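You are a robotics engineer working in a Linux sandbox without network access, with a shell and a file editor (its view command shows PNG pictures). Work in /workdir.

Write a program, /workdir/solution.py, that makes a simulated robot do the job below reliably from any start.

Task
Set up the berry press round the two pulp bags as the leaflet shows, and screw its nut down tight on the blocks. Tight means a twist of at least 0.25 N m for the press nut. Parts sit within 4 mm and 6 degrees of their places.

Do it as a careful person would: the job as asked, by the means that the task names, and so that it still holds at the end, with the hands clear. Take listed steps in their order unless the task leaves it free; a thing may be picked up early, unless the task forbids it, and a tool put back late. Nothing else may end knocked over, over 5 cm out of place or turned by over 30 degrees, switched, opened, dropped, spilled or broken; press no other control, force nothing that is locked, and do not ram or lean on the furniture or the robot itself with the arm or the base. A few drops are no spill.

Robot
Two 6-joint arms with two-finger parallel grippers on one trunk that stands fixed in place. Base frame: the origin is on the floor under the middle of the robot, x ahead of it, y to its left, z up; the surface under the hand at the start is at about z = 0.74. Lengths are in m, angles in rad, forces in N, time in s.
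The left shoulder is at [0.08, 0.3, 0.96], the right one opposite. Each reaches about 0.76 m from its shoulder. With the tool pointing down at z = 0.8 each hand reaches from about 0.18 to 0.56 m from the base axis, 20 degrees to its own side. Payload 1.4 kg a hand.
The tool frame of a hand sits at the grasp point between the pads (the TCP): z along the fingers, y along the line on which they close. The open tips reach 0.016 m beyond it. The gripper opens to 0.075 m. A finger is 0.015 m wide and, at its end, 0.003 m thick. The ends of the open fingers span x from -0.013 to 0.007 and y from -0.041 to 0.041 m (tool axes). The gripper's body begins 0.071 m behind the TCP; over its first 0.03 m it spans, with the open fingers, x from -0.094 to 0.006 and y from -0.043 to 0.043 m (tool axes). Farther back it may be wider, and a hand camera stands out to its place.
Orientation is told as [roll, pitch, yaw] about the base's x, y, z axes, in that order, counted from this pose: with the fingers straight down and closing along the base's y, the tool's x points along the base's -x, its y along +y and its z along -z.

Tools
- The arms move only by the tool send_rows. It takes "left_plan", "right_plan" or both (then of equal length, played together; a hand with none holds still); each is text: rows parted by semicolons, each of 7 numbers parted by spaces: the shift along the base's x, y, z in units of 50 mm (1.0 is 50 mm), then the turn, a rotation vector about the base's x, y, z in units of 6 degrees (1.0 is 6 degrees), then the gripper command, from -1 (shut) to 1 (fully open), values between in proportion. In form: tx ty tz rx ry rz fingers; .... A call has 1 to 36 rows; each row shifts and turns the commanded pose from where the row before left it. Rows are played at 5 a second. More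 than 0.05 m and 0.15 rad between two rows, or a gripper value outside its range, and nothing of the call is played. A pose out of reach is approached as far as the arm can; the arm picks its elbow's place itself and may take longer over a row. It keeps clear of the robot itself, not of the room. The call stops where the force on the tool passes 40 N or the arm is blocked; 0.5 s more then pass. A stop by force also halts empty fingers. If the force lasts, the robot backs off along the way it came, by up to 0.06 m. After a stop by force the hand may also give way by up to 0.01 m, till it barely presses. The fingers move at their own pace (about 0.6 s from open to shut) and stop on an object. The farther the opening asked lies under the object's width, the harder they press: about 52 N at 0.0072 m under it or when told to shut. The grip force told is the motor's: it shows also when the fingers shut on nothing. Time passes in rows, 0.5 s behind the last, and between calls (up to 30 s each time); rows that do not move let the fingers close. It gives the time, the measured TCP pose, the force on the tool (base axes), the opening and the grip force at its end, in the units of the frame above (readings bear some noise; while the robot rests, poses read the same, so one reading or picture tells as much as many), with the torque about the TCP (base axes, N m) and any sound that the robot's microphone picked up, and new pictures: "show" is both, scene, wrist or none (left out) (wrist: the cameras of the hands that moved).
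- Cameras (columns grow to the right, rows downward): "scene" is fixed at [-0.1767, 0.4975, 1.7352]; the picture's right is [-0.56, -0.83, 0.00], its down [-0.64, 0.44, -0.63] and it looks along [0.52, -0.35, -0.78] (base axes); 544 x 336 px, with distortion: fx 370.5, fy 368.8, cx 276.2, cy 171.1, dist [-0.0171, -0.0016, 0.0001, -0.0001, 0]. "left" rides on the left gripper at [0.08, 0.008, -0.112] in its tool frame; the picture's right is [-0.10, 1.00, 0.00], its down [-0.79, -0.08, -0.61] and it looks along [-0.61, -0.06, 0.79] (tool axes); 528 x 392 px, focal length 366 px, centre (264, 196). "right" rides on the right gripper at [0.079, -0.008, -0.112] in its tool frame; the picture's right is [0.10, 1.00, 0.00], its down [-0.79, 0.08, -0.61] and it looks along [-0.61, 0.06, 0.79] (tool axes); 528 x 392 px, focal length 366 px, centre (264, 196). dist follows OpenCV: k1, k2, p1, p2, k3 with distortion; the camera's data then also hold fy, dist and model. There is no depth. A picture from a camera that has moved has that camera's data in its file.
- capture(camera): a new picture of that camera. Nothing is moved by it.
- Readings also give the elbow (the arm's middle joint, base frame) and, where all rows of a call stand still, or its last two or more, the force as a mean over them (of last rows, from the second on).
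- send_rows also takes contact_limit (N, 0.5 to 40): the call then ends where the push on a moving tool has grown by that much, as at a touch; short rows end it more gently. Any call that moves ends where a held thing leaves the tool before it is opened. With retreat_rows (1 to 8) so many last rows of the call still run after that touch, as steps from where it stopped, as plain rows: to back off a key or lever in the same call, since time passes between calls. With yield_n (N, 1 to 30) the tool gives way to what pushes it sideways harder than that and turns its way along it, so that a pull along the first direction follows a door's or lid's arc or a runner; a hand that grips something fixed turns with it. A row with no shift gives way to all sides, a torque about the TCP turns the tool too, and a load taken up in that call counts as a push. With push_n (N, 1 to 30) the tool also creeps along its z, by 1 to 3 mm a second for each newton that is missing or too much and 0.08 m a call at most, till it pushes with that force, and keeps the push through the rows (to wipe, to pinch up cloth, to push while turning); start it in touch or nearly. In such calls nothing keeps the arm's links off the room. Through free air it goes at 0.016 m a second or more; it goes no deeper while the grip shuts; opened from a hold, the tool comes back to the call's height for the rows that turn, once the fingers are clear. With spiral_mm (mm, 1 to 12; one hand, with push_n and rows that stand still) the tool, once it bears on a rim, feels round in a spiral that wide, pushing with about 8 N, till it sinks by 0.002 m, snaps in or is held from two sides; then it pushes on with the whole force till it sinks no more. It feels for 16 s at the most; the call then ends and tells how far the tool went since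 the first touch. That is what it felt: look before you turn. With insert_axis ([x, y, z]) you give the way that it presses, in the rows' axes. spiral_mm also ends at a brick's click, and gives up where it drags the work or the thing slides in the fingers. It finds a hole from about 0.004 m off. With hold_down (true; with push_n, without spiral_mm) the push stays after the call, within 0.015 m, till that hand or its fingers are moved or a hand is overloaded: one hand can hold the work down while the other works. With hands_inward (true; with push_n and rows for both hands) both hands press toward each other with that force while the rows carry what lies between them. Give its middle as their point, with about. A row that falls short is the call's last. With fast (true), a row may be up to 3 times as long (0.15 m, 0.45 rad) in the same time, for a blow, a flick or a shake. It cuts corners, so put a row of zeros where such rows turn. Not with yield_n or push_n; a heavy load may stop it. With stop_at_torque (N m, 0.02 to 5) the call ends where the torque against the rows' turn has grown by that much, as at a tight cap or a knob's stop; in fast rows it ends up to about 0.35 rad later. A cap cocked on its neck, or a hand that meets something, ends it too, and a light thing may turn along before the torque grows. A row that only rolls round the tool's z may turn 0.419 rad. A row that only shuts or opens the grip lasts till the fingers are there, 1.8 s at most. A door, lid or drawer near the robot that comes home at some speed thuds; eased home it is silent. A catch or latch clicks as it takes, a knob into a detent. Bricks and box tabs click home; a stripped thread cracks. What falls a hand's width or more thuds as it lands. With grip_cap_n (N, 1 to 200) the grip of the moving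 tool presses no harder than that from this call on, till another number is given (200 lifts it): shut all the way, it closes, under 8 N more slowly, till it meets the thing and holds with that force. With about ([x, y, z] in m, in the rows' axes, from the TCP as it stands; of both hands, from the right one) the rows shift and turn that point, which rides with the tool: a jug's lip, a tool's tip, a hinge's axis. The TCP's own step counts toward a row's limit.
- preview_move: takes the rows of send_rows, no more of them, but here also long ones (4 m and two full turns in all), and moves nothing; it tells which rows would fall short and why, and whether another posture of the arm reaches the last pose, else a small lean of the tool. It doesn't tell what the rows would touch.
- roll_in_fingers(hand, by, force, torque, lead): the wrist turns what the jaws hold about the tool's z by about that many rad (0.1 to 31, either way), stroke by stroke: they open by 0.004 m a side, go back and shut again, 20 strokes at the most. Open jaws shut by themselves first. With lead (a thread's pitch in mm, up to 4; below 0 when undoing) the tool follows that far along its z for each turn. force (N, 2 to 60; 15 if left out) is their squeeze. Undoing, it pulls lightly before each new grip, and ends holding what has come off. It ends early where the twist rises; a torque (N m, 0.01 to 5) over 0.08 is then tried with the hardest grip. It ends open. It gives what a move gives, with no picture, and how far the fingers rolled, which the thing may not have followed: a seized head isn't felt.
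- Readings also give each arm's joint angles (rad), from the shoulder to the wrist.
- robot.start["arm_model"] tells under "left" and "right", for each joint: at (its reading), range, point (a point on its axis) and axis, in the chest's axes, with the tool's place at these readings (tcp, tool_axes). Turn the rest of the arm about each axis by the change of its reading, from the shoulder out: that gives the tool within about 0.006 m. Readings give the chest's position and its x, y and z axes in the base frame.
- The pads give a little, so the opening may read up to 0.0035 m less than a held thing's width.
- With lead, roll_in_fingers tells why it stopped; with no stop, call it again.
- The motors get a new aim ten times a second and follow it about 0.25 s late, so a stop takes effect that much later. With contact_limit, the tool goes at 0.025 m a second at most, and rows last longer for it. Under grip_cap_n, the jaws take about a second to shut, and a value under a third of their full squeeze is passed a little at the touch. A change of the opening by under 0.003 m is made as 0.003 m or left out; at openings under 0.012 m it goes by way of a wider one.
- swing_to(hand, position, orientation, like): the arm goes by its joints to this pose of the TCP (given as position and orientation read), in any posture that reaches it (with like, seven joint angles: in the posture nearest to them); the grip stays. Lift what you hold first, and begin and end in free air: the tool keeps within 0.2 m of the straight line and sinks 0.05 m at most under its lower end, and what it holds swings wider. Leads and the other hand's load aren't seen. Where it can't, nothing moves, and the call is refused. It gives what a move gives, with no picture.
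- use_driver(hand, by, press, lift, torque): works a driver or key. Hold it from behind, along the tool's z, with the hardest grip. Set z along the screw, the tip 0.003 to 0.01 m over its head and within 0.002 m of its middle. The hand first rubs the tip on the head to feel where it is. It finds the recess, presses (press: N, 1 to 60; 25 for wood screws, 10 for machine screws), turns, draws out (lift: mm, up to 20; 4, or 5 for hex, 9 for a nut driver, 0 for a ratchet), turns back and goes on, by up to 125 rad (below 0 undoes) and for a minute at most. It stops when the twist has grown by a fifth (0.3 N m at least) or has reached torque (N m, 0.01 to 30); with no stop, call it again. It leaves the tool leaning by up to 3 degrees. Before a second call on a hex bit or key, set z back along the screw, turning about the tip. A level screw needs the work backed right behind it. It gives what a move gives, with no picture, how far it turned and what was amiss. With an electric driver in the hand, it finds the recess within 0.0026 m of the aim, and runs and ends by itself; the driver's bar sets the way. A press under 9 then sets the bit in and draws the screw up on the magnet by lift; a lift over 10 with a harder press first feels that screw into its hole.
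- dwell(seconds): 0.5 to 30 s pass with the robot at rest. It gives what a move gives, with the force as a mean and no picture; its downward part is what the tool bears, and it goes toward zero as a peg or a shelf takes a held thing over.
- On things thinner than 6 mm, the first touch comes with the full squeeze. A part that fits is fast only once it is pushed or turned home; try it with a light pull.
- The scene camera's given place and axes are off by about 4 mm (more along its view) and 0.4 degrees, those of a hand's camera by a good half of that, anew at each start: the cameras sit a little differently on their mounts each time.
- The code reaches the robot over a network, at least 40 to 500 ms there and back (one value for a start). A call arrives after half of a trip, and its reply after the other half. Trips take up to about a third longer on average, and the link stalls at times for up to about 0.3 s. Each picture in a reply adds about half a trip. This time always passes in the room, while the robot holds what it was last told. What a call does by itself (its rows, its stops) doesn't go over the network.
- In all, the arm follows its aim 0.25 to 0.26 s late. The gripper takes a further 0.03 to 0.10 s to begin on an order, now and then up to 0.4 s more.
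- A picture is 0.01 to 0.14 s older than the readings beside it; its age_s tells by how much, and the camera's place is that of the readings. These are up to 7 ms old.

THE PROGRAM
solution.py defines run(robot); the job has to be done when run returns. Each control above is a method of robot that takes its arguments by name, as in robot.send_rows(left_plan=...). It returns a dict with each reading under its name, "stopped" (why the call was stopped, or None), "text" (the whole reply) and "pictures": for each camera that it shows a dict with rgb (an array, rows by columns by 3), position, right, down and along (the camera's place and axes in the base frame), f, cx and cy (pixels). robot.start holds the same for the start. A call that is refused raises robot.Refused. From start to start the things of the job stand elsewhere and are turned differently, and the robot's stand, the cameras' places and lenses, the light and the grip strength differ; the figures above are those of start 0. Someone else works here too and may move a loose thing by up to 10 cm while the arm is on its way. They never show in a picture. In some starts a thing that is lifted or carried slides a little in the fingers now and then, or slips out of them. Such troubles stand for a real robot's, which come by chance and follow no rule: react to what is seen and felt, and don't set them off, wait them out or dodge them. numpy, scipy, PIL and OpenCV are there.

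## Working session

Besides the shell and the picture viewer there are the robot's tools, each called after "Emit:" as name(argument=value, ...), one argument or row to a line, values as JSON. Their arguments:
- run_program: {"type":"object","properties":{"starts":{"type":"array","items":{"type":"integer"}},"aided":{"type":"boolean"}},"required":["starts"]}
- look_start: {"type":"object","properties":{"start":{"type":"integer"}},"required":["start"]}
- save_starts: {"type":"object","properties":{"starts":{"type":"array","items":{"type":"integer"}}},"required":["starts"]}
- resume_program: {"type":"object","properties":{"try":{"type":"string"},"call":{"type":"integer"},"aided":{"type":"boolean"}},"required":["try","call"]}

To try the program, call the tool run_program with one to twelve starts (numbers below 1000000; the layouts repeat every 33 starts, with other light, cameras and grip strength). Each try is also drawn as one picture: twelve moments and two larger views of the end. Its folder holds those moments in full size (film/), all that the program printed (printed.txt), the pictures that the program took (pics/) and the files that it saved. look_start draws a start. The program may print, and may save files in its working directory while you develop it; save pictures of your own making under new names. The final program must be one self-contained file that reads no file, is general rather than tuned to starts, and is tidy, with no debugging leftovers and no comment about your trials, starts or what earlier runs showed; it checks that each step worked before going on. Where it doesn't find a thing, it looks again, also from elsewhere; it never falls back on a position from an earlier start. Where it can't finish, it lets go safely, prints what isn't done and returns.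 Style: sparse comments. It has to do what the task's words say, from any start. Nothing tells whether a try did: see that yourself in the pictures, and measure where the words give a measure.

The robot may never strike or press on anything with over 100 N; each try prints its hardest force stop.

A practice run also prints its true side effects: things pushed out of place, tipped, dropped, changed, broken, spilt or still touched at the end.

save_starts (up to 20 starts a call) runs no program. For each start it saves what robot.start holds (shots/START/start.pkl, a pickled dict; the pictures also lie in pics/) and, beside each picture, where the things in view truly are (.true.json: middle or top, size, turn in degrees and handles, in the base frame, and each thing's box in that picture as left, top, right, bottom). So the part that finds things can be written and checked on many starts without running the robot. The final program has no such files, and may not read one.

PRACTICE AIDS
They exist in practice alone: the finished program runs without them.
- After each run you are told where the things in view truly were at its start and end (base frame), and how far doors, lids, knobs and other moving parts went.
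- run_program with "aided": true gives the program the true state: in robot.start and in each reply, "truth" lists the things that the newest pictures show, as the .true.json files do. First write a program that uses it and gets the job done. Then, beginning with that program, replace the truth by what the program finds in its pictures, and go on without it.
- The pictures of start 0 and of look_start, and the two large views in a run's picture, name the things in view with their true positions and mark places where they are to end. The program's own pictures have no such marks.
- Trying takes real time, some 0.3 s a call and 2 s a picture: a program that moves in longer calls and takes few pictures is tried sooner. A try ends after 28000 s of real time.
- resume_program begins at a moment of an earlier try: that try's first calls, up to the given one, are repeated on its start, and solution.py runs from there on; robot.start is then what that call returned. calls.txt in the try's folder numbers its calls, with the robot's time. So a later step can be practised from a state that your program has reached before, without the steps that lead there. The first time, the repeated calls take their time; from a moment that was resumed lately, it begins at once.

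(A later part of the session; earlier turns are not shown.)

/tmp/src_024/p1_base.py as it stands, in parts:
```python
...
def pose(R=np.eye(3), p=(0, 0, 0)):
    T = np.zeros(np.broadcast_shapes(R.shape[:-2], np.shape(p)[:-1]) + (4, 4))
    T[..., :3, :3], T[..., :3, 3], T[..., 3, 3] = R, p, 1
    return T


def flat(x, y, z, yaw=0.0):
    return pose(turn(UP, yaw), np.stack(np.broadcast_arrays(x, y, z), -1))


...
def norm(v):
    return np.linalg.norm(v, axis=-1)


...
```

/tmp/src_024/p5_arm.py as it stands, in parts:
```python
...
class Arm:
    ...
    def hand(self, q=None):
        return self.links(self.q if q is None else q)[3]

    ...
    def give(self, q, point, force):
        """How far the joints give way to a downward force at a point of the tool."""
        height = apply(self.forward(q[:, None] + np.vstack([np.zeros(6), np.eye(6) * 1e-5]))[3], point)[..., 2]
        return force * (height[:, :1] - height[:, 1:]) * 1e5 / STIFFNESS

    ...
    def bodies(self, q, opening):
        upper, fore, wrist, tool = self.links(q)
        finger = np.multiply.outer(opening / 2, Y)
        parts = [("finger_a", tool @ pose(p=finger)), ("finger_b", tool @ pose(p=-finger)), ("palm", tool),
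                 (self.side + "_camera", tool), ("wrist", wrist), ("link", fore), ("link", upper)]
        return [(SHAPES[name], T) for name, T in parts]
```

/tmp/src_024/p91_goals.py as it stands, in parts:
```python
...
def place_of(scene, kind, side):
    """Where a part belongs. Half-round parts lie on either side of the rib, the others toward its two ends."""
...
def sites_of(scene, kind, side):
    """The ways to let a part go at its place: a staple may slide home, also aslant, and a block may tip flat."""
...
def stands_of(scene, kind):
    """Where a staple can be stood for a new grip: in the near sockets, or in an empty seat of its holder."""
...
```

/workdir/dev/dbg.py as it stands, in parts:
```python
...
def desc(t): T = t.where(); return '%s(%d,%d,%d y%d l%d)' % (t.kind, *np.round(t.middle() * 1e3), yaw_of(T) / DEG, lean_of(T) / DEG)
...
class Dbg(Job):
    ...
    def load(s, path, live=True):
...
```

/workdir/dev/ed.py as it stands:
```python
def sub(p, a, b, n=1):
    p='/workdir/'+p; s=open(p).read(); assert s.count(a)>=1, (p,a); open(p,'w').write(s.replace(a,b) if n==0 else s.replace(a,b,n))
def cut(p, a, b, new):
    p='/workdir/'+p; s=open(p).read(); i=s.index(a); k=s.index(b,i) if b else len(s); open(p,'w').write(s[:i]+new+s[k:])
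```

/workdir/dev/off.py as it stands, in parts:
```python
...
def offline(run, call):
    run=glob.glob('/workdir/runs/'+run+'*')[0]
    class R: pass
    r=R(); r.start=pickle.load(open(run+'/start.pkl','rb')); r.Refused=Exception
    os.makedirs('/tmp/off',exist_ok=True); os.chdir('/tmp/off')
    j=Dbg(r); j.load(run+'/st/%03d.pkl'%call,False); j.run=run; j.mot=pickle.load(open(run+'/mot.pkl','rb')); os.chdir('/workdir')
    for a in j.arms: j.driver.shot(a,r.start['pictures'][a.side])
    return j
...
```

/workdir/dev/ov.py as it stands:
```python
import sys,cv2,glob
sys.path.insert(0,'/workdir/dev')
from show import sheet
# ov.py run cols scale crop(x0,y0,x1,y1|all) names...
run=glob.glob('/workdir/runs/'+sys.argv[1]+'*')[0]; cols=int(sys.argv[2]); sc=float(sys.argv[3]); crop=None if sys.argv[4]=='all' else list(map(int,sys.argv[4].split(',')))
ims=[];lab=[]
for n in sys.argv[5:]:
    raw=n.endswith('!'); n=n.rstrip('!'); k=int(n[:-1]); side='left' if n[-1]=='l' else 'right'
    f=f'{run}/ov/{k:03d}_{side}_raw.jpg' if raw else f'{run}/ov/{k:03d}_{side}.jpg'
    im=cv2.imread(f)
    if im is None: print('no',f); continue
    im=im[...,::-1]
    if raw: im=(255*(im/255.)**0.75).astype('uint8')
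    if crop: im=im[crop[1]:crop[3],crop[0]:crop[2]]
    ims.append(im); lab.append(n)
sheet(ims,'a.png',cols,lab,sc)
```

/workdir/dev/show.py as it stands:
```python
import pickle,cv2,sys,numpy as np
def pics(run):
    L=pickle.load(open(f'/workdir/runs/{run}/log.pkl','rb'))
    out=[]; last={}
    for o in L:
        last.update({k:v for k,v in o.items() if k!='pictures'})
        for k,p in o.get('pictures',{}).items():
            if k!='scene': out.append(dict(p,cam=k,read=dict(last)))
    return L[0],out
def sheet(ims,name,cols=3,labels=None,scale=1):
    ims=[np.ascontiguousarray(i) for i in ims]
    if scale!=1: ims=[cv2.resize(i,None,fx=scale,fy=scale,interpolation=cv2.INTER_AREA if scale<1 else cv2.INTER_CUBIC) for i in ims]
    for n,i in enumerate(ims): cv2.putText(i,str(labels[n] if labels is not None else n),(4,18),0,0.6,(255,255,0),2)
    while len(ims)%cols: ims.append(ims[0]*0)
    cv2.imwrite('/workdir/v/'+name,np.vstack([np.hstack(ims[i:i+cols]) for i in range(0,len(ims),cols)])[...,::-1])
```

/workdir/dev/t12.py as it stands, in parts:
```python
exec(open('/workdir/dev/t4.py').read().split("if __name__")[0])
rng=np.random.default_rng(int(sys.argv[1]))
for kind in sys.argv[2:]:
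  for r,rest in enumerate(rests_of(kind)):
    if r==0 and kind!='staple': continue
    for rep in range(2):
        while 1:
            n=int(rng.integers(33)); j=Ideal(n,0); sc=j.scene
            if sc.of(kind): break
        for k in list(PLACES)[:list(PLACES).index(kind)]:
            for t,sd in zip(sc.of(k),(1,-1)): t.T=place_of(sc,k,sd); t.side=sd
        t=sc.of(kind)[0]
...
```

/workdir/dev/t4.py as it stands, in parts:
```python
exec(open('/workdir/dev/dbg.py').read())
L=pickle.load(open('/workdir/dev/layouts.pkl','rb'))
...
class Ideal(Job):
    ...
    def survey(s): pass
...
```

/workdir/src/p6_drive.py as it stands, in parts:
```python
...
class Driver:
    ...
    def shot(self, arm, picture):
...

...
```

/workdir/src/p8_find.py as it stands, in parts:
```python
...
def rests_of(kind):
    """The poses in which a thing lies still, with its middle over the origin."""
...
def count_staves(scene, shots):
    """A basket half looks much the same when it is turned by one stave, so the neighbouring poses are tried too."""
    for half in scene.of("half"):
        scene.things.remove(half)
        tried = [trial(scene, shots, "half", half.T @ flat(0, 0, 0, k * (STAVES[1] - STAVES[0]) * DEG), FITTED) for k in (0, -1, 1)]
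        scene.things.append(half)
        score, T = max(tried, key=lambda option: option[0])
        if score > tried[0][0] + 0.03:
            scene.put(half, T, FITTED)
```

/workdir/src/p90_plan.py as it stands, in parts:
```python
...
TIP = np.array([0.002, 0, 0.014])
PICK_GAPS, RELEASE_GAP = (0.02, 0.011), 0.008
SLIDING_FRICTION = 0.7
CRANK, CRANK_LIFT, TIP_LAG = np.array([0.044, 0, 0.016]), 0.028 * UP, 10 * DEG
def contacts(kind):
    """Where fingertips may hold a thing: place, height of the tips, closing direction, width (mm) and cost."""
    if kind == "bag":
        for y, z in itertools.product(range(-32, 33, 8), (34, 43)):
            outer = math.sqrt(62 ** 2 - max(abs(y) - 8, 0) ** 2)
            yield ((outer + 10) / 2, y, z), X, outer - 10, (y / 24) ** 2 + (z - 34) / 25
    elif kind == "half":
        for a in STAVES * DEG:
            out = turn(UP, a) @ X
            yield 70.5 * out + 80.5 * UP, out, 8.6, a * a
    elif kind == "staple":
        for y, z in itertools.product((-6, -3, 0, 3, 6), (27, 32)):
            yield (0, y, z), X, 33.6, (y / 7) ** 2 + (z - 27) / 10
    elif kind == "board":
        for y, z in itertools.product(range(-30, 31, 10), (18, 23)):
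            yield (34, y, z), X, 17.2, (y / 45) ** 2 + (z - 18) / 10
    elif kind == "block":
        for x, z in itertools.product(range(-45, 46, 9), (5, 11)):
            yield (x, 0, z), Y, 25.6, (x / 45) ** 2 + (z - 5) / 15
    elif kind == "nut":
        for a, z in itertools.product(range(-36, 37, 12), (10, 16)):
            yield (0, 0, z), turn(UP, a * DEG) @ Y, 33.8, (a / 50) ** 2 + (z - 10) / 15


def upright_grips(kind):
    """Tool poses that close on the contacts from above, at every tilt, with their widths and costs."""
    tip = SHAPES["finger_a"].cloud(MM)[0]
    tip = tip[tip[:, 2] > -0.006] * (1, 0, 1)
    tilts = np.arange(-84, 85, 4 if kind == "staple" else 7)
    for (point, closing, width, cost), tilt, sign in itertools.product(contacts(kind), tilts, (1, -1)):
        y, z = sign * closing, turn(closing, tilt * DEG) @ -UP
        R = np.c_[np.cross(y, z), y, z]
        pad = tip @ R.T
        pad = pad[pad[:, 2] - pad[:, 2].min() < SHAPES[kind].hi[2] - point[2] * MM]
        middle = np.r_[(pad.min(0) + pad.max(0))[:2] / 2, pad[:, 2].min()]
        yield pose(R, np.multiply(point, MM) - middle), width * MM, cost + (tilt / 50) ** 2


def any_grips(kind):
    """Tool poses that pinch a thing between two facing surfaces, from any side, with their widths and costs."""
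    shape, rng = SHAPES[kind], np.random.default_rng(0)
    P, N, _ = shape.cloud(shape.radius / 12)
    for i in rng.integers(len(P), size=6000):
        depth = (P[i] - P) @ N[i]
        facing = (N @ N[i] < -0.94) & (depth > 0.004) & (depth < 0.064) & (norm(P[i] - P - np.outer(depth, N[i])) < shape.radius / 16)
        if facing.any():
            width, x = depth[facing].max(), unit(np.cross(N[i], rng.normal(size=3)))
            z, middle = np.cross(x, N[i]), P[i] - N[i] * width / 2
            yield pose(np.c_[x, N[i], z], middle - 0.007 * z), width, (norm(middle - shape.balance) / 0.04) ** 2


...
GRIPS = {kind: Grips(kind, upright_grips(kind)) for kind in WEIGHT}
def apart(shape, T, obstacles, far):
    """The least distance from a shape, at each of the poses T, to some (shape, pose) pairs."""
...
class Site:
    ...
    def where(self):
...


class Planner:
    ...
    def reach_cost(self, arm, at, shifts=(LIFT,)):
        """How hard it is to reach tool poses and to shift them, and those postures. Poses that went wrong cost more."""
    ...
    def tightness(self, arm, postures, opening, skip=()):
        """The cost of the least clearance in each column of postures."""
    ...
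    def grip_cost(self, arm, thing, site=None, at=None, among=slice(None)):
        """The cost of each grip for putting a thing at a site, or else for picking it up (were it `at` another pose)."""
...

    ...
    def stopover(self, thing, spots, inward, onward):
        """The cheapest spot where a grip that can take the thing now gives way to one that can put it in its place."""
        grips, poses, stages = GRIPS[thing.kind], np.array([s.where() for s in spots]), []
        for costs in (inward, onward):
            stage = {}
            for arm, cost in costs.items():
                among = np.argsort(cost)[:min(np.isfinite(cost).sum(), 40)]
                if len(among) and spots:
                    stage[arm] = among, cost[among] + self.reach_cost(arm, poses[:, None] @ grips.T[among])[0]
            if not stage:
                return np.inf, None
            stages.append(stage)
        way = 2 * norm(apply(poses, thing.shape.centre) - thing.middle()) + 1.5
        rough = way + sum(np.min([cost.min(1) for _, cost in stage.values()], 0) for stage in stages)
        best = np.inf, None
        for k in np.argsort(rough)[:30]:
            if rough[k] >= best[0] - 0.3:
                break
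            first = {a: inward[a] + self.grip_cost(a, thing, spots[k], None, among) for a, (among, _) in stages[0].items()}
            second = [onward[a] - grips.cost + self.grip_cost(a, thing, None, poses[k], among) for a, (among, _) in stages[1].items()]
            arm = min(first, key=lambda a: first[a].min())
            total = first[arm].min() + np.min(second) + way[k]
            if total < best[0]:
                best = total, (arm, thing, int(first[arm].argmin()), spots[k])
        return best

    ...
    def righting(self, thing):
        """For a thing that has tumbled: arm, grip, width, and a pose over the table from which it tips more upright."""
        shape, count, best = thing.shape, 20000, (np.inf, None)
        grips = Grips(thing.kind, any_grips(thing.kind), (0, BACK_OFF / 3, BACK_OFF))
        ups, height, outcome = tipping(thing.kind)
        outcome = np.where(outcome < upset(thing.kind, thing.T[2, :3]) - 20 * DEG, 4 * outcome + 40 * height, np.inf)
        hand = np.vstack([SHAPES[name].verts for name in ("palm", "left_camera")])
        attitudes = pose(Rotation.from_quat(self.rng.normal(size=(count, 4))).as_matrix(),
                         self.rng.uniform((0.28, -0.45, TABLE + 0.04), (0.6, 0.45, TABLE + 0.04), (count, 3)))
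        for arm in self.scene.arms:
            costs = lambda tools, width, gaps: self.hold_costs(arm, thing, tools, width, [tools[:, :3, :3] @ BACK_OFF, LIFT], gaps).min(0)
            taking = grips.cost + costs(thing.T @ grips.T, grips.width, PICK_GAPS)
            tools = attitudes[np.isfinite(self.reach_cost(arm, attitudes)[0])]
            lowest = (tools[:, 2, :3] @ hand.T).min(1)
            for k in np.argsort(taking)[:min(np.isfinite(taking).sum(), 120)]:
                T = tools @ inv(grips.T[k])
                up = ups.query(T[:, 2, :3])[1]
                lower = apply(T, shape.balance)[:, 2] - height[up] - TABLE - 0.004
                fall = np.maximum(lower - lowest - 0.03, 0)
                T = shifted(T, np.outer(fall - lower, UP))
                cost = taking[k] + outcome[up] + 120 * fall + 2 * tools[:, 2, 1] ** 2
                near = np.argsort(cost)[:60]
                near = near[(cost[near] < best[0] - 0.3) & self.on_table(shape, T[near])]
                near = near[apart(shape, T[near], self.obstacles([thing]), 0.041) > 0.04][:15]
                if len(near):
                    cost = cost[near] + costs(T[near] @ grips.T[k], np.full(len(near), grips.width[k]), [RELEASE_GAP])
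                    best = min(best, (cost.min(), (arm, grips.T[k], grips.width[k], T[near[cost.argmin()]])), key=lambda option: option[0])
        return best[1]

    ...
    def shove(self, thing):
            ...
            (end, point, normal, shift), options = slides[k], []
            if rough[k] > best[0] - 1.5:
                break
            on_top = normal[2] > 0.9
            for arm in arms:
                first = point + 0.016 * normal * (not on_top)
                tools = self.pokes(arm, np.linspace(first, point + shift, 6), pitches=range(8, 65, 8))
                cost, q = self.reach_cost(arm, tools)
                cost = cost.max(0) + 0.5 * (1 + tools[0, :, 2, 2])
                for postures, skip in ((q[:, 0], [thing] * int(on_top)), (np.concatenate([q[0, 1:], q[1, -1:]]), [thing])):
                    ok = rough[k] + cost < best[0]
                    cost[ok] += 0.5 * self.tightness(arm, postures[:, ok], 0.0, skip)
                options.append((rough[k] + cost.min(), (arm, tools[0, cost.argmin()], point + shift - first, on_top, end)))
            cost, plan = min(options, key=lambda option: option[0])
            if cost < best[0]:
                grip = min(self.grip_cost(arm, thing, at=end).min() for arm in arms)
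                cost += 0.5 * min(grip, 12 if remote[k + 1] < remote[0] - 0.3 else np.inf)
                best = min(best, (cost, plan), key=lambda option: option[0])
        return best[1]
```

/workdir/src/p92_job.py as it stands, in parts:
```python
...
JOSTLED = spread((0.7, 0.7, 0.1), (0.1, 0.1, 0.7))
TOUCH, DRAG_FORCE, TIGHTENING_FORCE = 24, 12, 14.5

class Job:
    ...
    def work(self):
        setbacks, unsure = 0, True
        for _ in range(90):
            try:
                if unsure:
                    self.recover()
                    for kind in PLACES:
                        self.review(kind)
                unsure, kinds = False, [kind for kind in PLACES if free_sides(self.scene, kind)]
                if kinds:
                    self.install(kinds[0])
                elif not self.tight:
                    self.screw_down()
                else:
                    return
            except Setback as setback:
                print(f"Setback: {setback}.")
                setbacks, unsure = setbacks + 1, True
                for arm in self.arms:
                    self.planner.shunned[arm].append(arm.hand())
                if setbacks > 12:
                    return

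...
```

```bash
cd /workdir; cat > /tmp/e.py <<'E'
import sys; sys.path.insert(0,'/workdir/dev')
from ed import *
sub('src/p90_plan.py','(depth < 0.064)','(depth < WIDEST - 0.006)')
sub('src/p90_plan.py','''            yield pose(np.c_[x, N[i], z], middle - 0.007 * z), width, (norm(middle - shape.balance) / 0.04) ** 2''',
'''            yield pose(np.c_[x, N[i], z], middle - rng.uniform(0.005, 0.011) * z), width, (norm(middle - shape.balance) / 0.04) ** 2''')
sub('src/p90_plan.py','''cost = taking[k] + outcome[up] + 120 * fall + 2 * tools[:, 2, 1] ** 2''','''cost = taking[k] + outcome[up] + np.where(fall < 0.03, 120 * fall, np.inf) + 2 * tools[:, 2, 1] ** 2''')
sub('src/p90_plan.py','''        for costs in (inward, onward):
            stage = {}
            for arm, cost in costs.items():
                among = np.argsort(cost)[:min(np.isfinite(cost).sum(), 40)]
                if len(among) and spots:
                    stage[arm] = among, cost[among] + self.reach_cost(arm, poses[:, None] @ grips.T[among])[0]
''','''        if not spots:
            return np.inf, None
        usable = np.any([(row @ grips.T @ HAND).min(1) > TABLE for row in np.unique(poses[:, 2].round(4), axis=0)], 0)
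        for costs in (inward, onward):
            stage = {}
            for arm, cost in costs.items():
                among = np.argsort(np.where(usable, cost, np.inf))[:min(np.isfinite(cost[usable]).sum(), 40)]
                if len(among):
                    stage[arm] = among, cost[among] + self.reach_cost(arm, poses[:, None] @ grips.T[among])[0]
''')
sub('src/p90_plan.py','''        hand = np.vstack([SHAPES[name].verts for name in ("palm", "left_camera")])
''','')
sub('src/p90_plan.py','(tools[:, 2, :3] @ hand.T).min(1)','(tools[:, 2, :3] @ HAND[:3]).min(1)')
sub('src/p90_plan.py','''PICK_GAPS, RELEASE''','''HAND = np.insert(np.vstack([SHAPES[name].verts for name in ("finger_a", "palm", "left_camera")]), 3, 1, 1).T
PICK_GAPS, RELEASE''')
E
python /tmp/e.py; export OMP_NUM_THREADS=1 OPENBLAS_NUM_THREADS=1; (timeout 400 python dev/t12.py 0 nut > /tmp/o1 2>&1; KINDS="bag half staple" timeout 200 python dev/t4.py 0 15 >> /tmp/o1 2>&1 & timeout 500 python dev/t12.py 1 staple > /tmp/o2 2>&1; wait); cat /tmp/o1 /tmp/o2
```

```text
28 1 nut(315,20,758 y5 l180) RIGHTl(w67,tilt40->69,close-0.5,lean75->1,fall3,4s) nutL35(1,0) 10s
21 1 nut(360,57,758 y-141 l180) RIGHTl(w67,tilt54->52,close-0.1,lean74->1,fall3,3s) nutL42(1,0) 7s
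32 2 nut(348,65,764 y-65 l119) RIGHTl(w67,tilt21->45,close0.0,lean54->1,fall3,3s) nutL28(0,0) 7s
24 2 nut(299,36,764 y152 l119) RIGHTl(w67,tilt21->45,close0.0,lean54->1,fall3,3s) nutL28(0,0) 9s
15 [ 0.54 -0.07] bagL49(3,0) bag~R0(0,0) bagL49(3,0) halR28(0,0) halL35(1,0) STAPLE-FAIL[38, 122, 105, 87] staR4(1,1) 23s
15 0 staple(282,-232,745 y-58 l89) DRAGr(0,-200,tilt8,turn0,3s) staR52(5,0) 18s
16 0 staple(436,-268,745 y54 l89) FAIL 28s
1 1 staple(231,-196,762 y-121 l180) RIGHTr(w4,tilt39->42,close0.0,lean18->1,fall3,3s) DRAGr(-20,34,tilt8,turn0,63s) FAIL 171s
15 1 staple(307,-173,762 y76 l180) RIGHTr(w4,tilt1->43,close-0.1,lean46->0,fall3,2s) DRAGr(-173,46,tilt8,turn0,17s) staR52(5,0) 39s
28 2 staple(328,-245,757 y59 l89) RIGHTr(w18,tilt20->54,close0.1,lean17->1,fall4,3s) DRAGr(-154,-41,tilt8,turn0,14s) staR52(5,0) 42s
27 2 staple(415,-155,757 y0 l89) RIGHTl(w18,tilt37->31,close0.0,lean22->0,fall4,3s) FAIL 99s
```

```bash
cd /workdir; export OMP_NUM_THREADS=1 OPENBLAS_NUM_THREADS=1; cat > /tmp/a.py <<'E'
exec(open('/workdir/dev/t4.py').read().split("if __name__")[0])
g=GRIPS['staple']
def ds(c): 
    ok=np.flatnonzero(np.isfinite(c)); ok=ok[np.argsort(c[ok])]
    return '%d: '%len(ok)+' '.join('%+d/y%d/z%d/%s=%.1f'%(math.atan2(g.T[k,1,2],-g.T[k,2,2])/DEG,g.T[k,1,3]*1e3,g.T[k,2,3]*1e3,'+-'[int(g.T[k,0,1]<0)],c[k]) for k in ok[:6])
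for n in (15,16):
    j=Ideal(n,0); sc=j.scene; print(sc.things[0].T[:2,3])
    for k in ('bag','half'):
        for t,sd in zip(sc.of(k),(1,-1)): t.T=place_of(sc,k,sd); t.side=sd
    t=sc.of('staple')[0]; print(desc(t))
    for sd in (1,-1):
      for a in j.arms: print('site',sd,a.side,ds(np.min([j.planner.grip_cost(a,t,s) for s in sites_of(sc,'staple',sd)],0)))
    for a in j.arms: print('pick',a.side,ds(j.planner.grip_cost(a,t)))
t.T=flat(.436,-.268,TABLE,54*DEG)@rests_of('staple')[0]
for a in j.arms: print('lying',a.side,ds(j.planner.grip_cost(a,t)))
us=(t.T[2]@g.T@HAND).min(1)>TABLE; print(ds(np.where(us,g.cost,np.inf)))
E
python /tmp/a.py
```

```text
[ 0.54 -0.07]
staple(268,-183,766 y-89 l0)
site 1 left 30: +52/y0/z47/-=2.3 -52/y0/z47/+=2.3 +52/y2/z47/-=2.5 -52/y-2/z47/+=2.5 -52/y3/z47/+=2.5 +52/y-3/z47/-=2.5
site 1 right 118: +44/y1/z48/-=0.1 -44/y-1/z48/+=0.1 +48/y1/z48/-=0.1 -48/y-1/z48/+=0.1 -44/y-4/z43/+=0.2 +44/y4/z43/-=0.2
site -1 left 366: -32/y9/z49/+=0.1 +32/y-9/z49/-=0.1 +36/y-9/z49/-=0.1 -36/y9/z49/+=0.1 -28/y9/z49/+=0.2 +28/y-9/z49/-=0.2
site -1 right 450: +12/y-8/z49/-=0.1 -12/y8/z49/+=0.1 -16/y8/z49/+=0.1 +16/y-8/z49/-=0.1 +20/y-8/z49/-=0.1 -20/y8/z49/+=0.1
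pick left 38: +4/y2/z48/+=1.2 +0/y2/z48/+=1.3 +4/y5/z48/+=1.4 +0/y0/z48/+=1.4 +0/y5/z48/+=1.5 -4/y2/z48/+=1.5
pick right 122: -4/y-2/z48/-=1.0 -8/y-1/z48/-=1.0 +4/y-2/z48/-=1.0 +0/y-2/z48/-=1.0 -12/y-1/z48/-=1.0 -16/y-1/z48/-=1.1
[0.49 0.03]
staple(398,-186,766 y-98 l0)
site 1 left 154: +40/y2/z49/-=0.1 -40/y-2/z49/+=0.1 +44/y1/z48/-=0.1 -44/y-1/z48/+=0.1 +48/y1/z48/-=0.1 -48/y-1/z48/+=0.1
site 1 right 118: -48/y-1/z48/+=0.1 +48/y1/z48/-=0.1 +44/y1/z48/-=0.2 -44/y-1/z48/+=0.2 -48/y1/z48/+=0.2 +48/y-1/z48/-=0.2
site -1 left 480: -12/y8/z49/+=0.1 +12/y-8/z49/-=0.1 +8/y-8/z48/-=0.1 -8/y8/z48/+=0.1 +16/y-8/z49/-=0.1 -16/y8/z49/+=0.1
site -1 right 456: +16/y-8/z49/-=0.1 -16/y8/z49/+=0.1 -20/y8/z49/+=0.1 +20/y-8/z49/-=0.1 +24/y-9/z49/-=0.1 -24/y9/z49/+=0.1
pick left 80: +40/y-3/z49/-=1.7 +44/y-4/z48/-=1.8 +36/y-3/z49/-=1.8 +40/y0/z49/-=1.9 +40/y-6/z49/-=1.9 +36/y-6/z49/-=1.9
pick right 231: -4/y-2/z48/-=1.0 -8/y-1/z48/-=1.0 +0/y-2/z48/-=1.0 +4/y-2/z48/-=1.0 -12/y-1/z48/-=1.0 +8/y-2/z48/-=1.0
lying left 0: 
lying right 0: 
1: -52/y9/z47/+=2.3
```

```bash
cd /workdir; export OMP_NUM_THREADS=1 OPENBLAS_NUM_THREADS=1; cat > /tmp/e.py <<'E'
import sys; sys.path.insert(0,'/workdir/dev')
from ed import *
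sub('src/p90_plan.py','itertools.product((-6, -3, 0, 3, 6), (27, 32))','itertools.product(range(-12, 13, 3), (27, 32))')
sub('src/p90_plan.py','''        middle = np.r_[(pad.min(0) + pad.max(0))[:2] / 2, pad[:, 2].min()]
        yield pose(R, np.multiply(point, MM) - middle), width * MM, cost + (tilt / 50) ** 2
''','''        place = np.multiply(point, MM) - np.r_[(pad.min(0) + pad.max(0))[:2] / 2, pad[:, 2].min()]
        if (np.abs(pad + place - SHAPES[kind].centre) < SHAPES[kind].hi - SHAPES[kind].centre).all(1).sum() > 80:
            yield pose(R, place), width * MM, cost + (tilt / 50) ** 2
''')
E
python /tmp/e.py; cat > /tmp/b.py <<'E'
exec(open('/tmp/a.py').read().split('for n in (15')[0])
print({k:len(v.T) for k,v in GRIPS.items()})
j=Ideal(15,0); sc=j.scene
for k in ('bag','half'):
    for t,sd in zip(sc.of(k),(1,-1)): t.T=place_of(sc,k,sd); t.side=sd
t=sc.of('staple')[0]
st=stands_of(sc,'staple'); print(len(st))
for a in j.arms:
    far=np.min([j.planner.grip_cost(a,t,s) for s in sites_of(sc,'staple',1)],0)
    for s in st[:2]: print(a.side,'in',ds(j.planner.grip_cost(a,t)+j.planner.grip_cost(a,t,s)),'\n   out',ds(far+j.planner.grip_cost(a,t,at=s.rest())))
t.T=flat(.436,-.268,TABLE,54*DEG)@rests_of('staple')[0]
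for a in j.arms: print('lying',a.side,ds(j.planner.grip_cost(a,t)))
us=(t.T[2]@g.T@HAND).min(1)>TABLE; print(ds(np.where(us,g.cost,np.inf)))
E
python /tmp/b.py
```

```text
{'bag': 747, 'half': 186, 'staple': 1438, 'board': 563, 'block': 949, 'nut': 482}
2
left in 0:  
   out 11: +52/y-6/z47/-=5.5 +52/y-9/z47/-=6.4 +52/y-8/z42/-=6.4 +52/y-5/z42/-=6.5 +52/y-3/z47/-=6.9 +56/y-6/z47/-=7.4
left in 0:  
   out 11: -52/y6/z47/+=5.5 -52/y9/z47/+=6.4 -52/y8/z42/+=6.4 -52/y5/z42/+=6.5 -52/y3/z47/+=6.9 -56/y6/z47/+=7.4
right in 6: +4/y-2/z48/-=2.3 +4/y-5/z48/-=2.5 +4/y0/z48/-=3.4 +4/y-8/z48/-=4.3 +4/y-3/z43/-=4.8 +4/y0/z43/-=6.8 
   out 48: +40/y-6/z49/-=3.0 +44/y-7/z48/-=3.0 +48/y-7/z48/-=3.1 +40/y-3/z49/-=3.3 +44/y-4/z48/-=3.5 +40/y-5/z44/-=3.6
right in 0:  
   out 48: -40/y6/z49/+=3.0 -44/y7/z48/+=3.0 -48/y7/z48/+=3.1 -40/y3/z49/+=3.3 -44/y4/z48/+=3.5 -40/y5/z44/+=3.6
lying left 0: 
lying right 20: -72/y13/z39/+=5.1 -68/y12/z39/+=5.1 -76/y13/z38/+=5.2 -80/y13/z37/+=5.4 -72/y16/z39/+=5.6 -84/y13/z36/+=5.6
48: -52/y9/z47/+=2.3 -52/y11/z42/+=2.7 -56/y11/z42/+=2.9 -48/y13/z48/+=3.1 -59/y12/z41/+=3.1 -52/y12/z47/+=3.2
```

```bash
cd /workdir; export OMP_NUM_THREADS=1 OPENBLAS_NUM_THREADS=1; cat > /tmp/e.py <<'E'
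import sys; sys.path.insert(0,'/workdir/dev')
from ed import *
sub('src/p90_plan.py','min(np.isfinite(cost[usable]).sum(), 40)]','min(np.isfinite(cost[usable]).sum(), 20000 // len(spots))]')
E
python /tmp/e.py; (KINDS="bag half staple" timeout 200 python dev/t4.py 0 15 2 > /tmp/o1 2>&1; cat > /tmp/c.py <<'E'
exec(open('/workdir/dev/off.py').read())
def resurvey(run,call,tour):
    j=offline(run,call); T=pickle.load(open(j.run+'/st/tour%03d.pkl'%tour,'rb')); shots=[]
    for side,st,pic in T:
        for a in j.arms: a.q,a.opening=st[a.side]
        shots.append(j.driver.shot(j.arms[side=='right'],pic))
    LOG[0]=lambda *a: print(*a) if float(a[-1].split()[-1])>0.4 else None
    j.tour=lambda jitter: shots
    try: Job.survey(j)
    except Setback as e: print(e)
    print(' '.join(map(desc,j.scene.things))); return j
if __name__=='__main__':
    resurvey('024_start66',214,214); resurvey('024_start21',6,6); resurvey('024_start22',55,55)
E
cp /tmp/c.py dev/t13.py; timeout 300 python dev/t13.py >> /tmp/o1 2>&1) & timeout 500 python dev/t12.py 1 staple > /tmp/o2 2>&1; wait; cat /tmp/o1 /tmp/o2
```

```text
15 [ 0.54 -0.07] bagL49(3,0) bag~R0(0,0) bagL49(3,0) halR28(0,0) halL35(1,0) sta~R4(1,1) staR40(2,1) staR4(1,1) 44s
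2 [ 0.59 -0.02] bagL49(3,0) bag~R7(0,0) bagR49(2,1) halL35(1,0) hal~R49(1,0) halR28(0,0) sta+1.4R52(2,2) staR24(1,0) 23s
    trial board [252. 219. 758.] y147 l128 0.43
    trial board [255. 225. 760.] y-18 l126 0.73
    trial half [497.  -5. 827.] y-89 l0 0.61
    trial half [482.  -2. 827.] y-111 l0 0.53
    trial half [513.  -2. 827.] y-67 l0 0.56
    trial half [496.  76. 827.] y90 l0 0.53
    trial half [511.  74. 827.] y68 l0 0.49
    trial half [481.  74. 827.] y112 l0 0.47
press(492,35,836 y0 l0) leaflet(772,336,873 y-86 l0) bag(496,72,817 y87 l1) bag(496,-1,817 y-86 l1) holder(385,-181,754 y95 l0) board(495,-1,865 y-89 l0) block(483,-195,753 y-27 l0) block(285,-222,753 y104 l0) nut(338,45,758 y38 l0) staple(413,34,857 y94 l0) staple(580,37,856 y94 l0) board(254,224,760 y-18 l126) half(498,-5,827 y-89 l0) half(496,76,827 y90 l0)
    trial half [ 586. -369.  788.] y161 l0 0.68
    trial half [ 594. -355.  788.] y139 l0 0.56
    trial half [ 584. -384.  788.] y-176 l0 0.58
    trial half [520. 324. 788.] y113 l0 0.53
    trial half [535. 327. 788.] y91 l0 0.67
press(530,-23,836 y0 l0) leaflet(821,273,873 y-79 l0) bag(471,-207,771 y102 l0) bag(601,178,771 y-69 l0) holder(315,-171,754 y-87 l0) board(417,185,758 y56 l0) board(362,350,758 y133 l0) block(419,-394,753 y-158 l0) block(745,-137,753 y-61 l0) nut(381,37,758 y-128 l0) staple(314,-138,765 y-87 l0) staple(317,-204,766 y-87 l0) half(587,-369,788 y161 l0) half(535,327,788 y91 l0)
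    trial half [ 558. -338.  788.] y-173 l0 0.67
    trial half [ 560. -322.  788.] y164 l0 0.52
    trial half [ 563. -353.  788.] y-151 l0 0.52
    trial half [498. 371. 788.] y48 l0 0.62
    trial half [508. 358. 788.] y26 l0 0.46
    trial half [485. 379. 788.] y70 l0 0.51
press(483,-12,836 y1 l0) leaflet(762,203,873 y-78 l0) holder(279,-222,755 y-92 l0) board(324,135,758 y-88 l0) board(327,285,758 y-134 l0) block(486,-348,753 y-89 l0) block(342,-469,753 y113 l1) nut(338,26,758 y168 l0) staple(281,-189,766 y-93 l0) staple(279,-255,765 y-92 l0) bag(465,-45,816 y-95 l0) bag(560,-152,766 y-124 l91) half(559,-337,787 y-173 l0) half(499,371,788 y48 l0)
15 0 staple(282,-232,745 y-58 l89) DRAGr(0,-200,tilt8,turn0,3s) staR52(4,0) 27s
16 0 staple(436,-268,745 y54 l89) staR72(5,0) 14s
1 1 staple(231,-196,762 y-121 l180) RIGHTr(w4,tilt39->42,close0.0,lean18->1,fall3,2s) sta~R76(7,1) staR52(4,0) 45s
15 1 staple(307,-173,762 y76 l180) RIGHTr(w4,tilt1->43,close-0.1,lean46->0,fall3,3s) staR80(6,0) 25s
28 2 staple(328,-245,757 y59 l89) RIGHTr(w18,tilt20->54,close0.1,lean17->1,fall4,3s) staR76(5,0) 29s
27 2 staple(415,-155,757 y0 l89) RIGHTl(w18,tilt37->31,close0.0,lean22->0,fall4,3s) sta~L56(8,0) staR20(1,0) 42s
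```

```bash
cd /workdir; export OMP_NUM_THREADS=1 OPENBLAS_NUM_THREADS=1; cat > /tmp/a.py <<'E'
exec(open('/workdir/dev/off.py').read())
j=offline('024_start22',41); a=j.arms[1]
for m in j.mot:
    if m['n'] in (43,47):
        for q in m['cmd'][::5]:
            sh=a.bodies(q,0.0); b=[t for t in j.scene.of('bag') if t.side][0]
            print(m['n'],(a.hand(q)[:3,3]*1e3).round(),[int(apart(s,T[None],[(b.shape,b.T)],0.09)[0]*1e3) for s,T in sh[:5]])
E
python /tmp/a.py; python dev/ov.py 024_start22 3 0.8 all 41r 43r 48r
```

```text
43 [ 488. -140.  882.] [61, 62, 90, 90, 90]
43 [ 523. -145.  854.] [64, 67, 90, 90, 90]
43 [ 566. -145.  845.] [72, 80, 90, 90, 90]
43 [ 606. -136.  856.] [66, 62, 70, 90, 90]
47 [ 604. -138.  814.] [27, 20, 28, 90, 90]
47 [ 592. -135.  800.] [14, 8, 16, 90, 90]
47 [ 581. -136.  801.] [11, 6, 16, 90, 90]
47 [ 568. -136.  801.] [9, 6, 16, 90, 90]
47 [ 552. -136.  802.] [8, 6, 17, 90, 90]
47 [ 535. -137.  803.] [9, 9, 19, 90, 90]
47 [ 515. -137.  804.] [10, 10, 23, 90, 90]
47 [ 494. -137.  805.] [15, 11, 27, 90, 90]
47 [ 470. -137.  805.] [21, 15, 32, 90, 90]
47 [ 445. -137.  806.] [27, 26, 39, 90, 90]
47 [ 417. -137.  807.] [41, 45, 48, 90, 90]
47 [ 386. -137.  808.] [65, 71, 68, 90, 90]
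47 [ 360. -137.  809.] [88, 90, 89, 90, 90]
```

View /workdir/v/a.png

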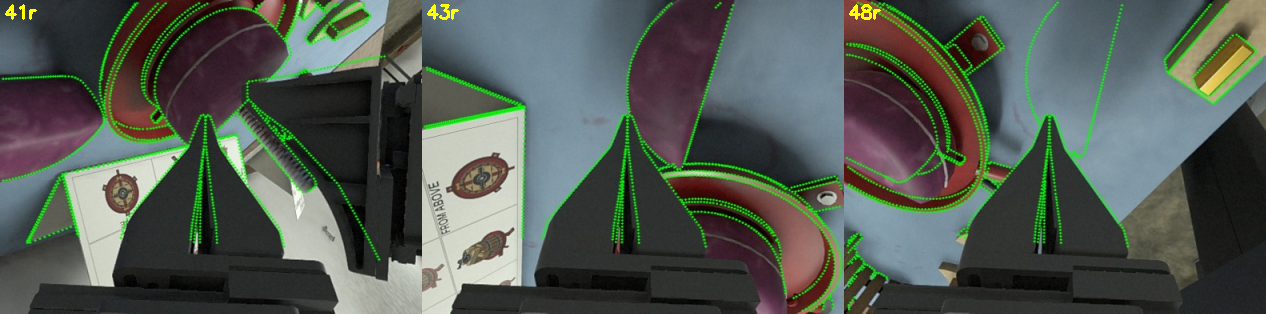

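```bash
cd /workdir; export OMP_NUM_THREADS=1 OPENBLAS_NUM_THREADS=1; cat > /tmp/e.py <<'E'
import sys; sys.path.insert(0,'/workdir/dev')
from ed import *
sub('src/p8_find.py','''    for half in scene.of("half"):
        scene.things.remove''','''    for half in [half for half in scene.of("half") if not half.side]:
        scene.things.remove''')
cut('src/p90_plan.py','''                cost = cost.max(0) + 0.5 * (1 + tools[0, :, 2, 2])
''','''                options.append''','''                cost = cost.max(0) + 0.5 * (1 + tools[0, :, 2, 2]) + 50 * (point[2] - TABLE) * on_top
                pressed = q[0] + arm.give(q[0], TIP, DRAG_FORCE * on_top)
                for postures, skip in ((q[:, 0], [thing] * int(on_top)), (np.concatenate([pressed, q[1, -1:]]), [thing])):
                    ok = rough[k] + cost < best[0]
                    cost[ok] += self.tightness(arm, postures[:, ok], 0.0, skip)
''')
sub('src/p90_plan.py','SLIDING_FRICTION = 0.7','SLIDING_FRICTION, DRAG_FORCE = 0.7, 11')
sub('src/p92_job.py','TOUCH, DRAG_FORCE, TIGHTENING_FORCE = 24, 12, 14.5','TOUCH, TIGHTENING_FORCE = 24, 14.5')
sub('src/p5_arm.py','''q[:, None] + np.vstack''','''q[..., None, :] + np.vstack''')
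sub('src/p5_arm.py','''(height[:, :1] - height[:, 1:])''','''(height[..., :1] - height[..., 1:])''')
sub('src/p92_job.py','''        setbacks, unsure = 0, True
''','''        setbacks, unsure = [], True
''')
sub('src/p92_job.py','''                setbacks, unsure = setbacks + 1, True
''','''                setbacks, unsure = setbacks + [str(setback)], True
''')
sub('src/p92_job.py','''                if setbacks > 12:
''','''                if len(setbacks) > 14 or setbacks[-3:] == setbacks[-1:] * 3 and setbacks[-1].startswith("no"):
''')
E
python /tmp/e.py; (KINDS="bag" python dev/t4.py 0 26 10 22 27 12 &  KINDS="block" python dev/t4.py 0 11 21; wait)
```

```text
11 [0.54 0.03] bloL56(3,0) BLOCK-FAIL[0, 0] 15s
26 [ 0.54 -0.07] bagR42(3,0) PUSHr(89,-32,tilt48,turn-51,23s) bagR49(4,1) 27s
21 [ 0.54 -0.02] bloR56(3,0) PUSHr(26,-132,tilt48,turn55,7s) bloR56(3,0) 19s
10 [ 0.49 -0.02] bagL49(8,0) PUSHr(38,-64,tilt40,turn-36,8s) bag~R28(1,0) bagL49(3,0) 14s
22 [ 0.49 -0.02] bagL49(3,0) DRAGr(-25,-96,tilt24,turn0,38s) bag~R7(0,0) bagR49(2,1) 44s
27 [0.54 0.03] bagR49(3,0) DRAGr(-90,-155,tilt48,turn0,2s) bag~R35(1,0) bagL49(3,0) 6s
12 [ 0.49 -0.12] bagL49(3,0) DRAGr(-98,-98,tilt40,turn0,3s) bag~R28(0,0) bagR49(2,1) 8s
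```

```bash
cd /workdir; export OMP_NUM_THREADS=1 OPENBLAS_NUM_THREADS=1; sed -i 's/pressed = q\[0\] + arm.give(q\[0\], TIP, DRAG_FORCE \* on_top)/pressed = q[0] + arm.give(q[0], TIP, 0.4 * DRAG_FORCE * on_top)/' src/p90_plan.py;  (KINDS="bag" python dev/t4.py 0 22 &  KINDS="block" python dev/t4.py 0 11 21; wait)
```

```text
11 [0.54 0.03] bloL56(3,0) DRAGr(-15,-57,tilt48,turn0,7s) PUSHr(20,-93,tilt40,turn39,15s) bloR56(4,0) 38s
22 [ 0.49 -0.02] bagL49(3,0) DRAGr(-25,-96,tilt24,turn0,40s) bag~R7(0,0) bagR49(2,1) 47s
21 [ 0.54 -0.02] bloR56(3,0) PUSHr(26,-132,tilt48,turn55,9s) bloR56(3,0) 21s
```

Emit:
run_program(
  starts=[26,21,66,12],
)

```text
start 26: the program ran to its end; ended at 1028 s after 346 calls; force stops 0; side effects: none; picture: runs/025_start26/film.png
truly, at the start (base frame, m): pulp bag middle [0.691, -0.234, 0.771], turned -3.0 degrees; basket half middle [0.53, -0.277, 0.787], turned -108.0 degrees; brass staple middle [0.387, -0.348, 0.766], turned -82.0 degrees; half-round board middle [0.392, 0.11, 0.758], turned -103.0 degrees; press block middle [0.641, -0.401, 0.753], turned 144.0 degrees; pulp bag middle [0.562, 0.122, 0.771], turned 144.0 degrees; basket half middle [0.452, 0.338, 0.787], turned -121.0 degrees; brass staple middle [0.377, -0.282, 0.766], turned -82.0 degrees; half-round board middle [0.384, 0.211, 0.758], turned -84.0 degrees; press block middle [0.391, -0.155, 0.753], turned 176.0 degrees; press nut middle [0.335, -0.036, 0.758], turned 72.0 degrees; staple holder middle [0.382, -0.315, 0.754], turned -82.0 degrees; leaflet middle [0.785, 0.227, 0.873], turned -78.0 degrees
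truly, at the end (base frame, m): pulp bag middle [0.539, -0.107, 0.816], turned -89.0 degrees; basket half middle [0.542, -0.109, 0.827], turned -89.0 degrees; brass staple middle [0.625, -0.069, 0.857], turned -90.0 degrees; half-round board middle [0.54, -0.107, 0.865], turned -90.0 degrees; press block middle [0.515, -0.069, 0.896], turned -91.0 degrees; pulp bag middle [0.54, -0.034, 0.816], turned 89.0 degrees; basket half middle [0.541, -0.03, 0.827], turned 90.0 degrees; brass staple middle [0.458, -0.071, 0.857], turned -90.0 degrees; half-round board middle [0.54, -0.034, 0.865], turned 90.0 degrees; press block middle [0.564, -0.07, 0.896], turned -90.0 degrees; press nut middle [0.54, -0.07, 0.927], turned 41.0 degrees; staple holder middle [0.383, -0.315, 0.754], turned -81.0 degrees
The press is set up and its nut is tight.
misfits bag 0.51 boa 0.17 boa 0.20 blo 0.49 blo 0.12 nut 0.05 sta 0.26 sta 0.21 bag 0.54 hal 0.47 hal 0.29 | real 1466s

start 21: the program ran to its end; ended at 1388 s after 429 calls; force stops 0; side effects: none; picture: runs/025_start21/film.png
truly, at the start (base frame, m): pulp bag middle [0.478, -0.204, 0.771], turned 103.0 degrees; basket half middle [0.595, -0.366, 0.787], turned 162.0 degrees; brass staple middle [0.323, -0.202, 0.766], turned -87.0 degrees; half-round board middle [0.422, 0.187, 0.758], turned 56.0 degrees; press block middle [0.426, -0.391, 0.753], turned 21.0 degrees; pulp bag middle [0.605, 0.18, 0.771], turned -69.0 degrees; basket half middle [0.541, 0.329, 0.787], turned 92.0 degrees; brass staple middle [0.319, -0.136, 0.766], turned -87.0 degrees; half-round board middle [0.367, 0.352, 0.758], turned 133.0 degrees; press block middle [0.75, -0.133, 0.753], turned 119.0 degrees; press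 nut middle [0.387, 0.039, 0.758], turned 52.0 degrees; staple holder middle [0.321, -0.169, 0.754], turned -87.0 degrees; leaflet middle [0.824, 0.276, 0.873], turned -79.0 degrees
truly, at the end (base frame, m): basket half middle [0.541, -0.06, 0.827], turned -90.0 degrees; brass staple middle [0.458, -0.021, 0.857], turned -93.0 degrees; half-round board middle [0.54, 0.017, 0.865], turned 90.0 degrees; press block middle [0.563, -0.018, 0.896], turned 88.0 degrees; pulp bag middle [0.539, -0.055, 0.816], turned -89.0 degrees; basket half middle [0.542, 0.019, 0.827], turned 90.0 degrees; brass staple middle [0.625, -0.02, 0.857], turned -92.0 degrees; half-round board middle [0.539, -0.054, 0.865], turned -90.0 degrees; press block middle [0.515, -0.019, 0.896], turned -90.0 degrees; press nut middle [0.54, -0.02, 0.927], turned 23.0 degrees; staple holder middle [0.321, -0.168, 0.754], turned -87.0 degrees
The press is set up and its nut is tight.
misfits bag 0.64 bag 0.63 boa 0.22 boa 0.37 blo 0.54 nut 0.05 sta 0.18 sta 0.25 hal 0.29 hal 0.44 blo 0.47 | real 1918s

start 66: the program ran to its end; ended at 1197 s after 408 calls; force stops 0; side effects: none; picture: runs/025_start66/film.png
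truly, at the start (base frame, m): pulp bag middle [0.599, -0.063, 0.771], turned -63.0 degrees; basket half middle [0.405, -0.395, 0.787], turned -22.0 degrees; brass staple middle [0.378, -0.218, 0.766], turned -86.0 degrees; half-round board middle [0.283, 0.182, 0.758], turned -121.0 degrees; press block middle [0.277, -0.225, 0.753], turned -76.0 degrees; pulp bag middle [0.565, 0.147, 0.771], turned 44.0 degrees; basket half middle [0.453, 0.357, 0.787], turned 7.0 degrees; brass staple middle [0.374, -0.152, 0.766], turned -86.0 degrees; half-round board middle [0.31, 0.388, 0.758], turned -17.0 degrees; press block middle [0.475, -0.201, 0.753], turned 152.0 degrees; press nut middle [0.332, 0.041, 0.758], turned -142.0 degrees; staple holder middle [0.376, -0.185, 0.754], turned -86.0 degrees; leaflet middle [0.769, 0.327, 0.873], turned -87.0 degrees
truly, at the end (base frame, m): pulp bag middle [0.49, -0.005, 0.816], turned -89.0 degrees; basket half middle [0.49, -0.009, 0.827], turned -90.0 degrees; brass staple middle [0.407, 0.032, 0.857], turned -88.0 degrees; half-round board middle [0.489, 0.065, 0.865], turned 90.0 degrees; press block middle [0.514, 0.029, 0.896], turned -90.0 degrees; basket half middle [0.49, 0.071, 0.827], turned 90.0 degrees; brass staple middle [0.573, 0.03, 0.857], turned -88.0 degrees; half-round board middle [0.491, -0.007, 0.865], turned -90.0 degrees; press block middle [0.467, 0.031, 0.896], turned -91.0 degrees; press nut middle [0.49, 0.03, 0.927], turned 180.0 degrees; staple holder middle [0.376, -0.185, 0.754], turned -86.0 degrees
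Setback: the bag slipped from the left hand.
Setback: the bag is not where it was.
The press is set up and its nut is tight.
misfits bag 0.42 boa 0.33 boa 0.49 blo 0.39 blo 0.27 nut 0.03 sta 0.15 sta 0.19 bag 0.74 hal 0.20 hal 0.23 | real 1666s

start 12: the program ran to its end; ended at 1249 s after 420 calls; force stops 0; side effects: none; picture: runs/025_start12/film.png
truly, at the start (base frame, m): pulp bag middle [0.689, -0.211, 0.771], turned -21.0 degrees; basket half middle [0.532, -0.44, 0.787], turned -137.0 degrees; brass staple middle [0.276, -0.25, 0.766], turned -96.0 degrees; half-round board middle [0.384, 0.116, 0.758], turned 73.0 degrees; press block middle [0.367, -0.294, 0.753], turned -51.0 degrees; pulp bag middle [0.553, 0.06, 0.771], turned 93.0 degrees; basket half middle [0.535, 0.23, 0.787], turned 171.0 degrees; brass staple middle [0.282, -0.185, 0.766], turned -96.0 degrees; half-round board middle [0.402, 0.238, 0.758], turned 78.0 degrees; press block middle [0.364, -0.439, 0.753], turned 129.0 degrees; press nut middle [0.304, -0.075, 0.758], turned 141.0 degrees; staple holder middle [0.279, -0.217, 0.754], turned -96.0 degrees; leaflet middle [0.774, 0.119, 0.873], turned -78.0 degrees; red airlock middle [0.47, 0.729, 0.78], turned -90.0 degrees
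truly, at the end (base frame, m): pulp bag middle [0.491, -0.155, 0.816], turned -89.0 degrees; basket half middle [0.492, -0.159, 0.827], turned -90.0 degrees; brass staple middle [0.407, -0.119, 0.857], turned -85.0 degrees; half-round board middle [0.491, -0.085, 0.865], turned 90.0 degrees; press block middle [0.467, -0.12, 0.896], turned -90.0 degrees; pulp bag middle [0.49, -0.085, 0.816], turned 88.0 degrees; basket half middle [0.491, -0.081, 0.827], turned 89.0 degrees; brass staple middle [0.574, -0.121, 0.857], turned -85.0 degrees; half-round board middle [0.489, -0.156, 0.865], turned -91.0 degrees; press block middle [0.513, -0.122, 0.896], turned 90.0 degrees; press nut middle [0.49, -0.12, 0.927], turned 164.0 degrees; staple holder middle [0.28, -0.217, 0.754], turned -95.0 degrees
Setback: the block is not where it was.
The press is set up and its nut is tight.
misfits bag 0.44 boa 0.13 boa 0.21 blo 0.39 nut 0.02 sta 0.15 sta 0.22 bag 0.45 blo 0.24 hal 0.19 hal 0.50 | real 1759s
```

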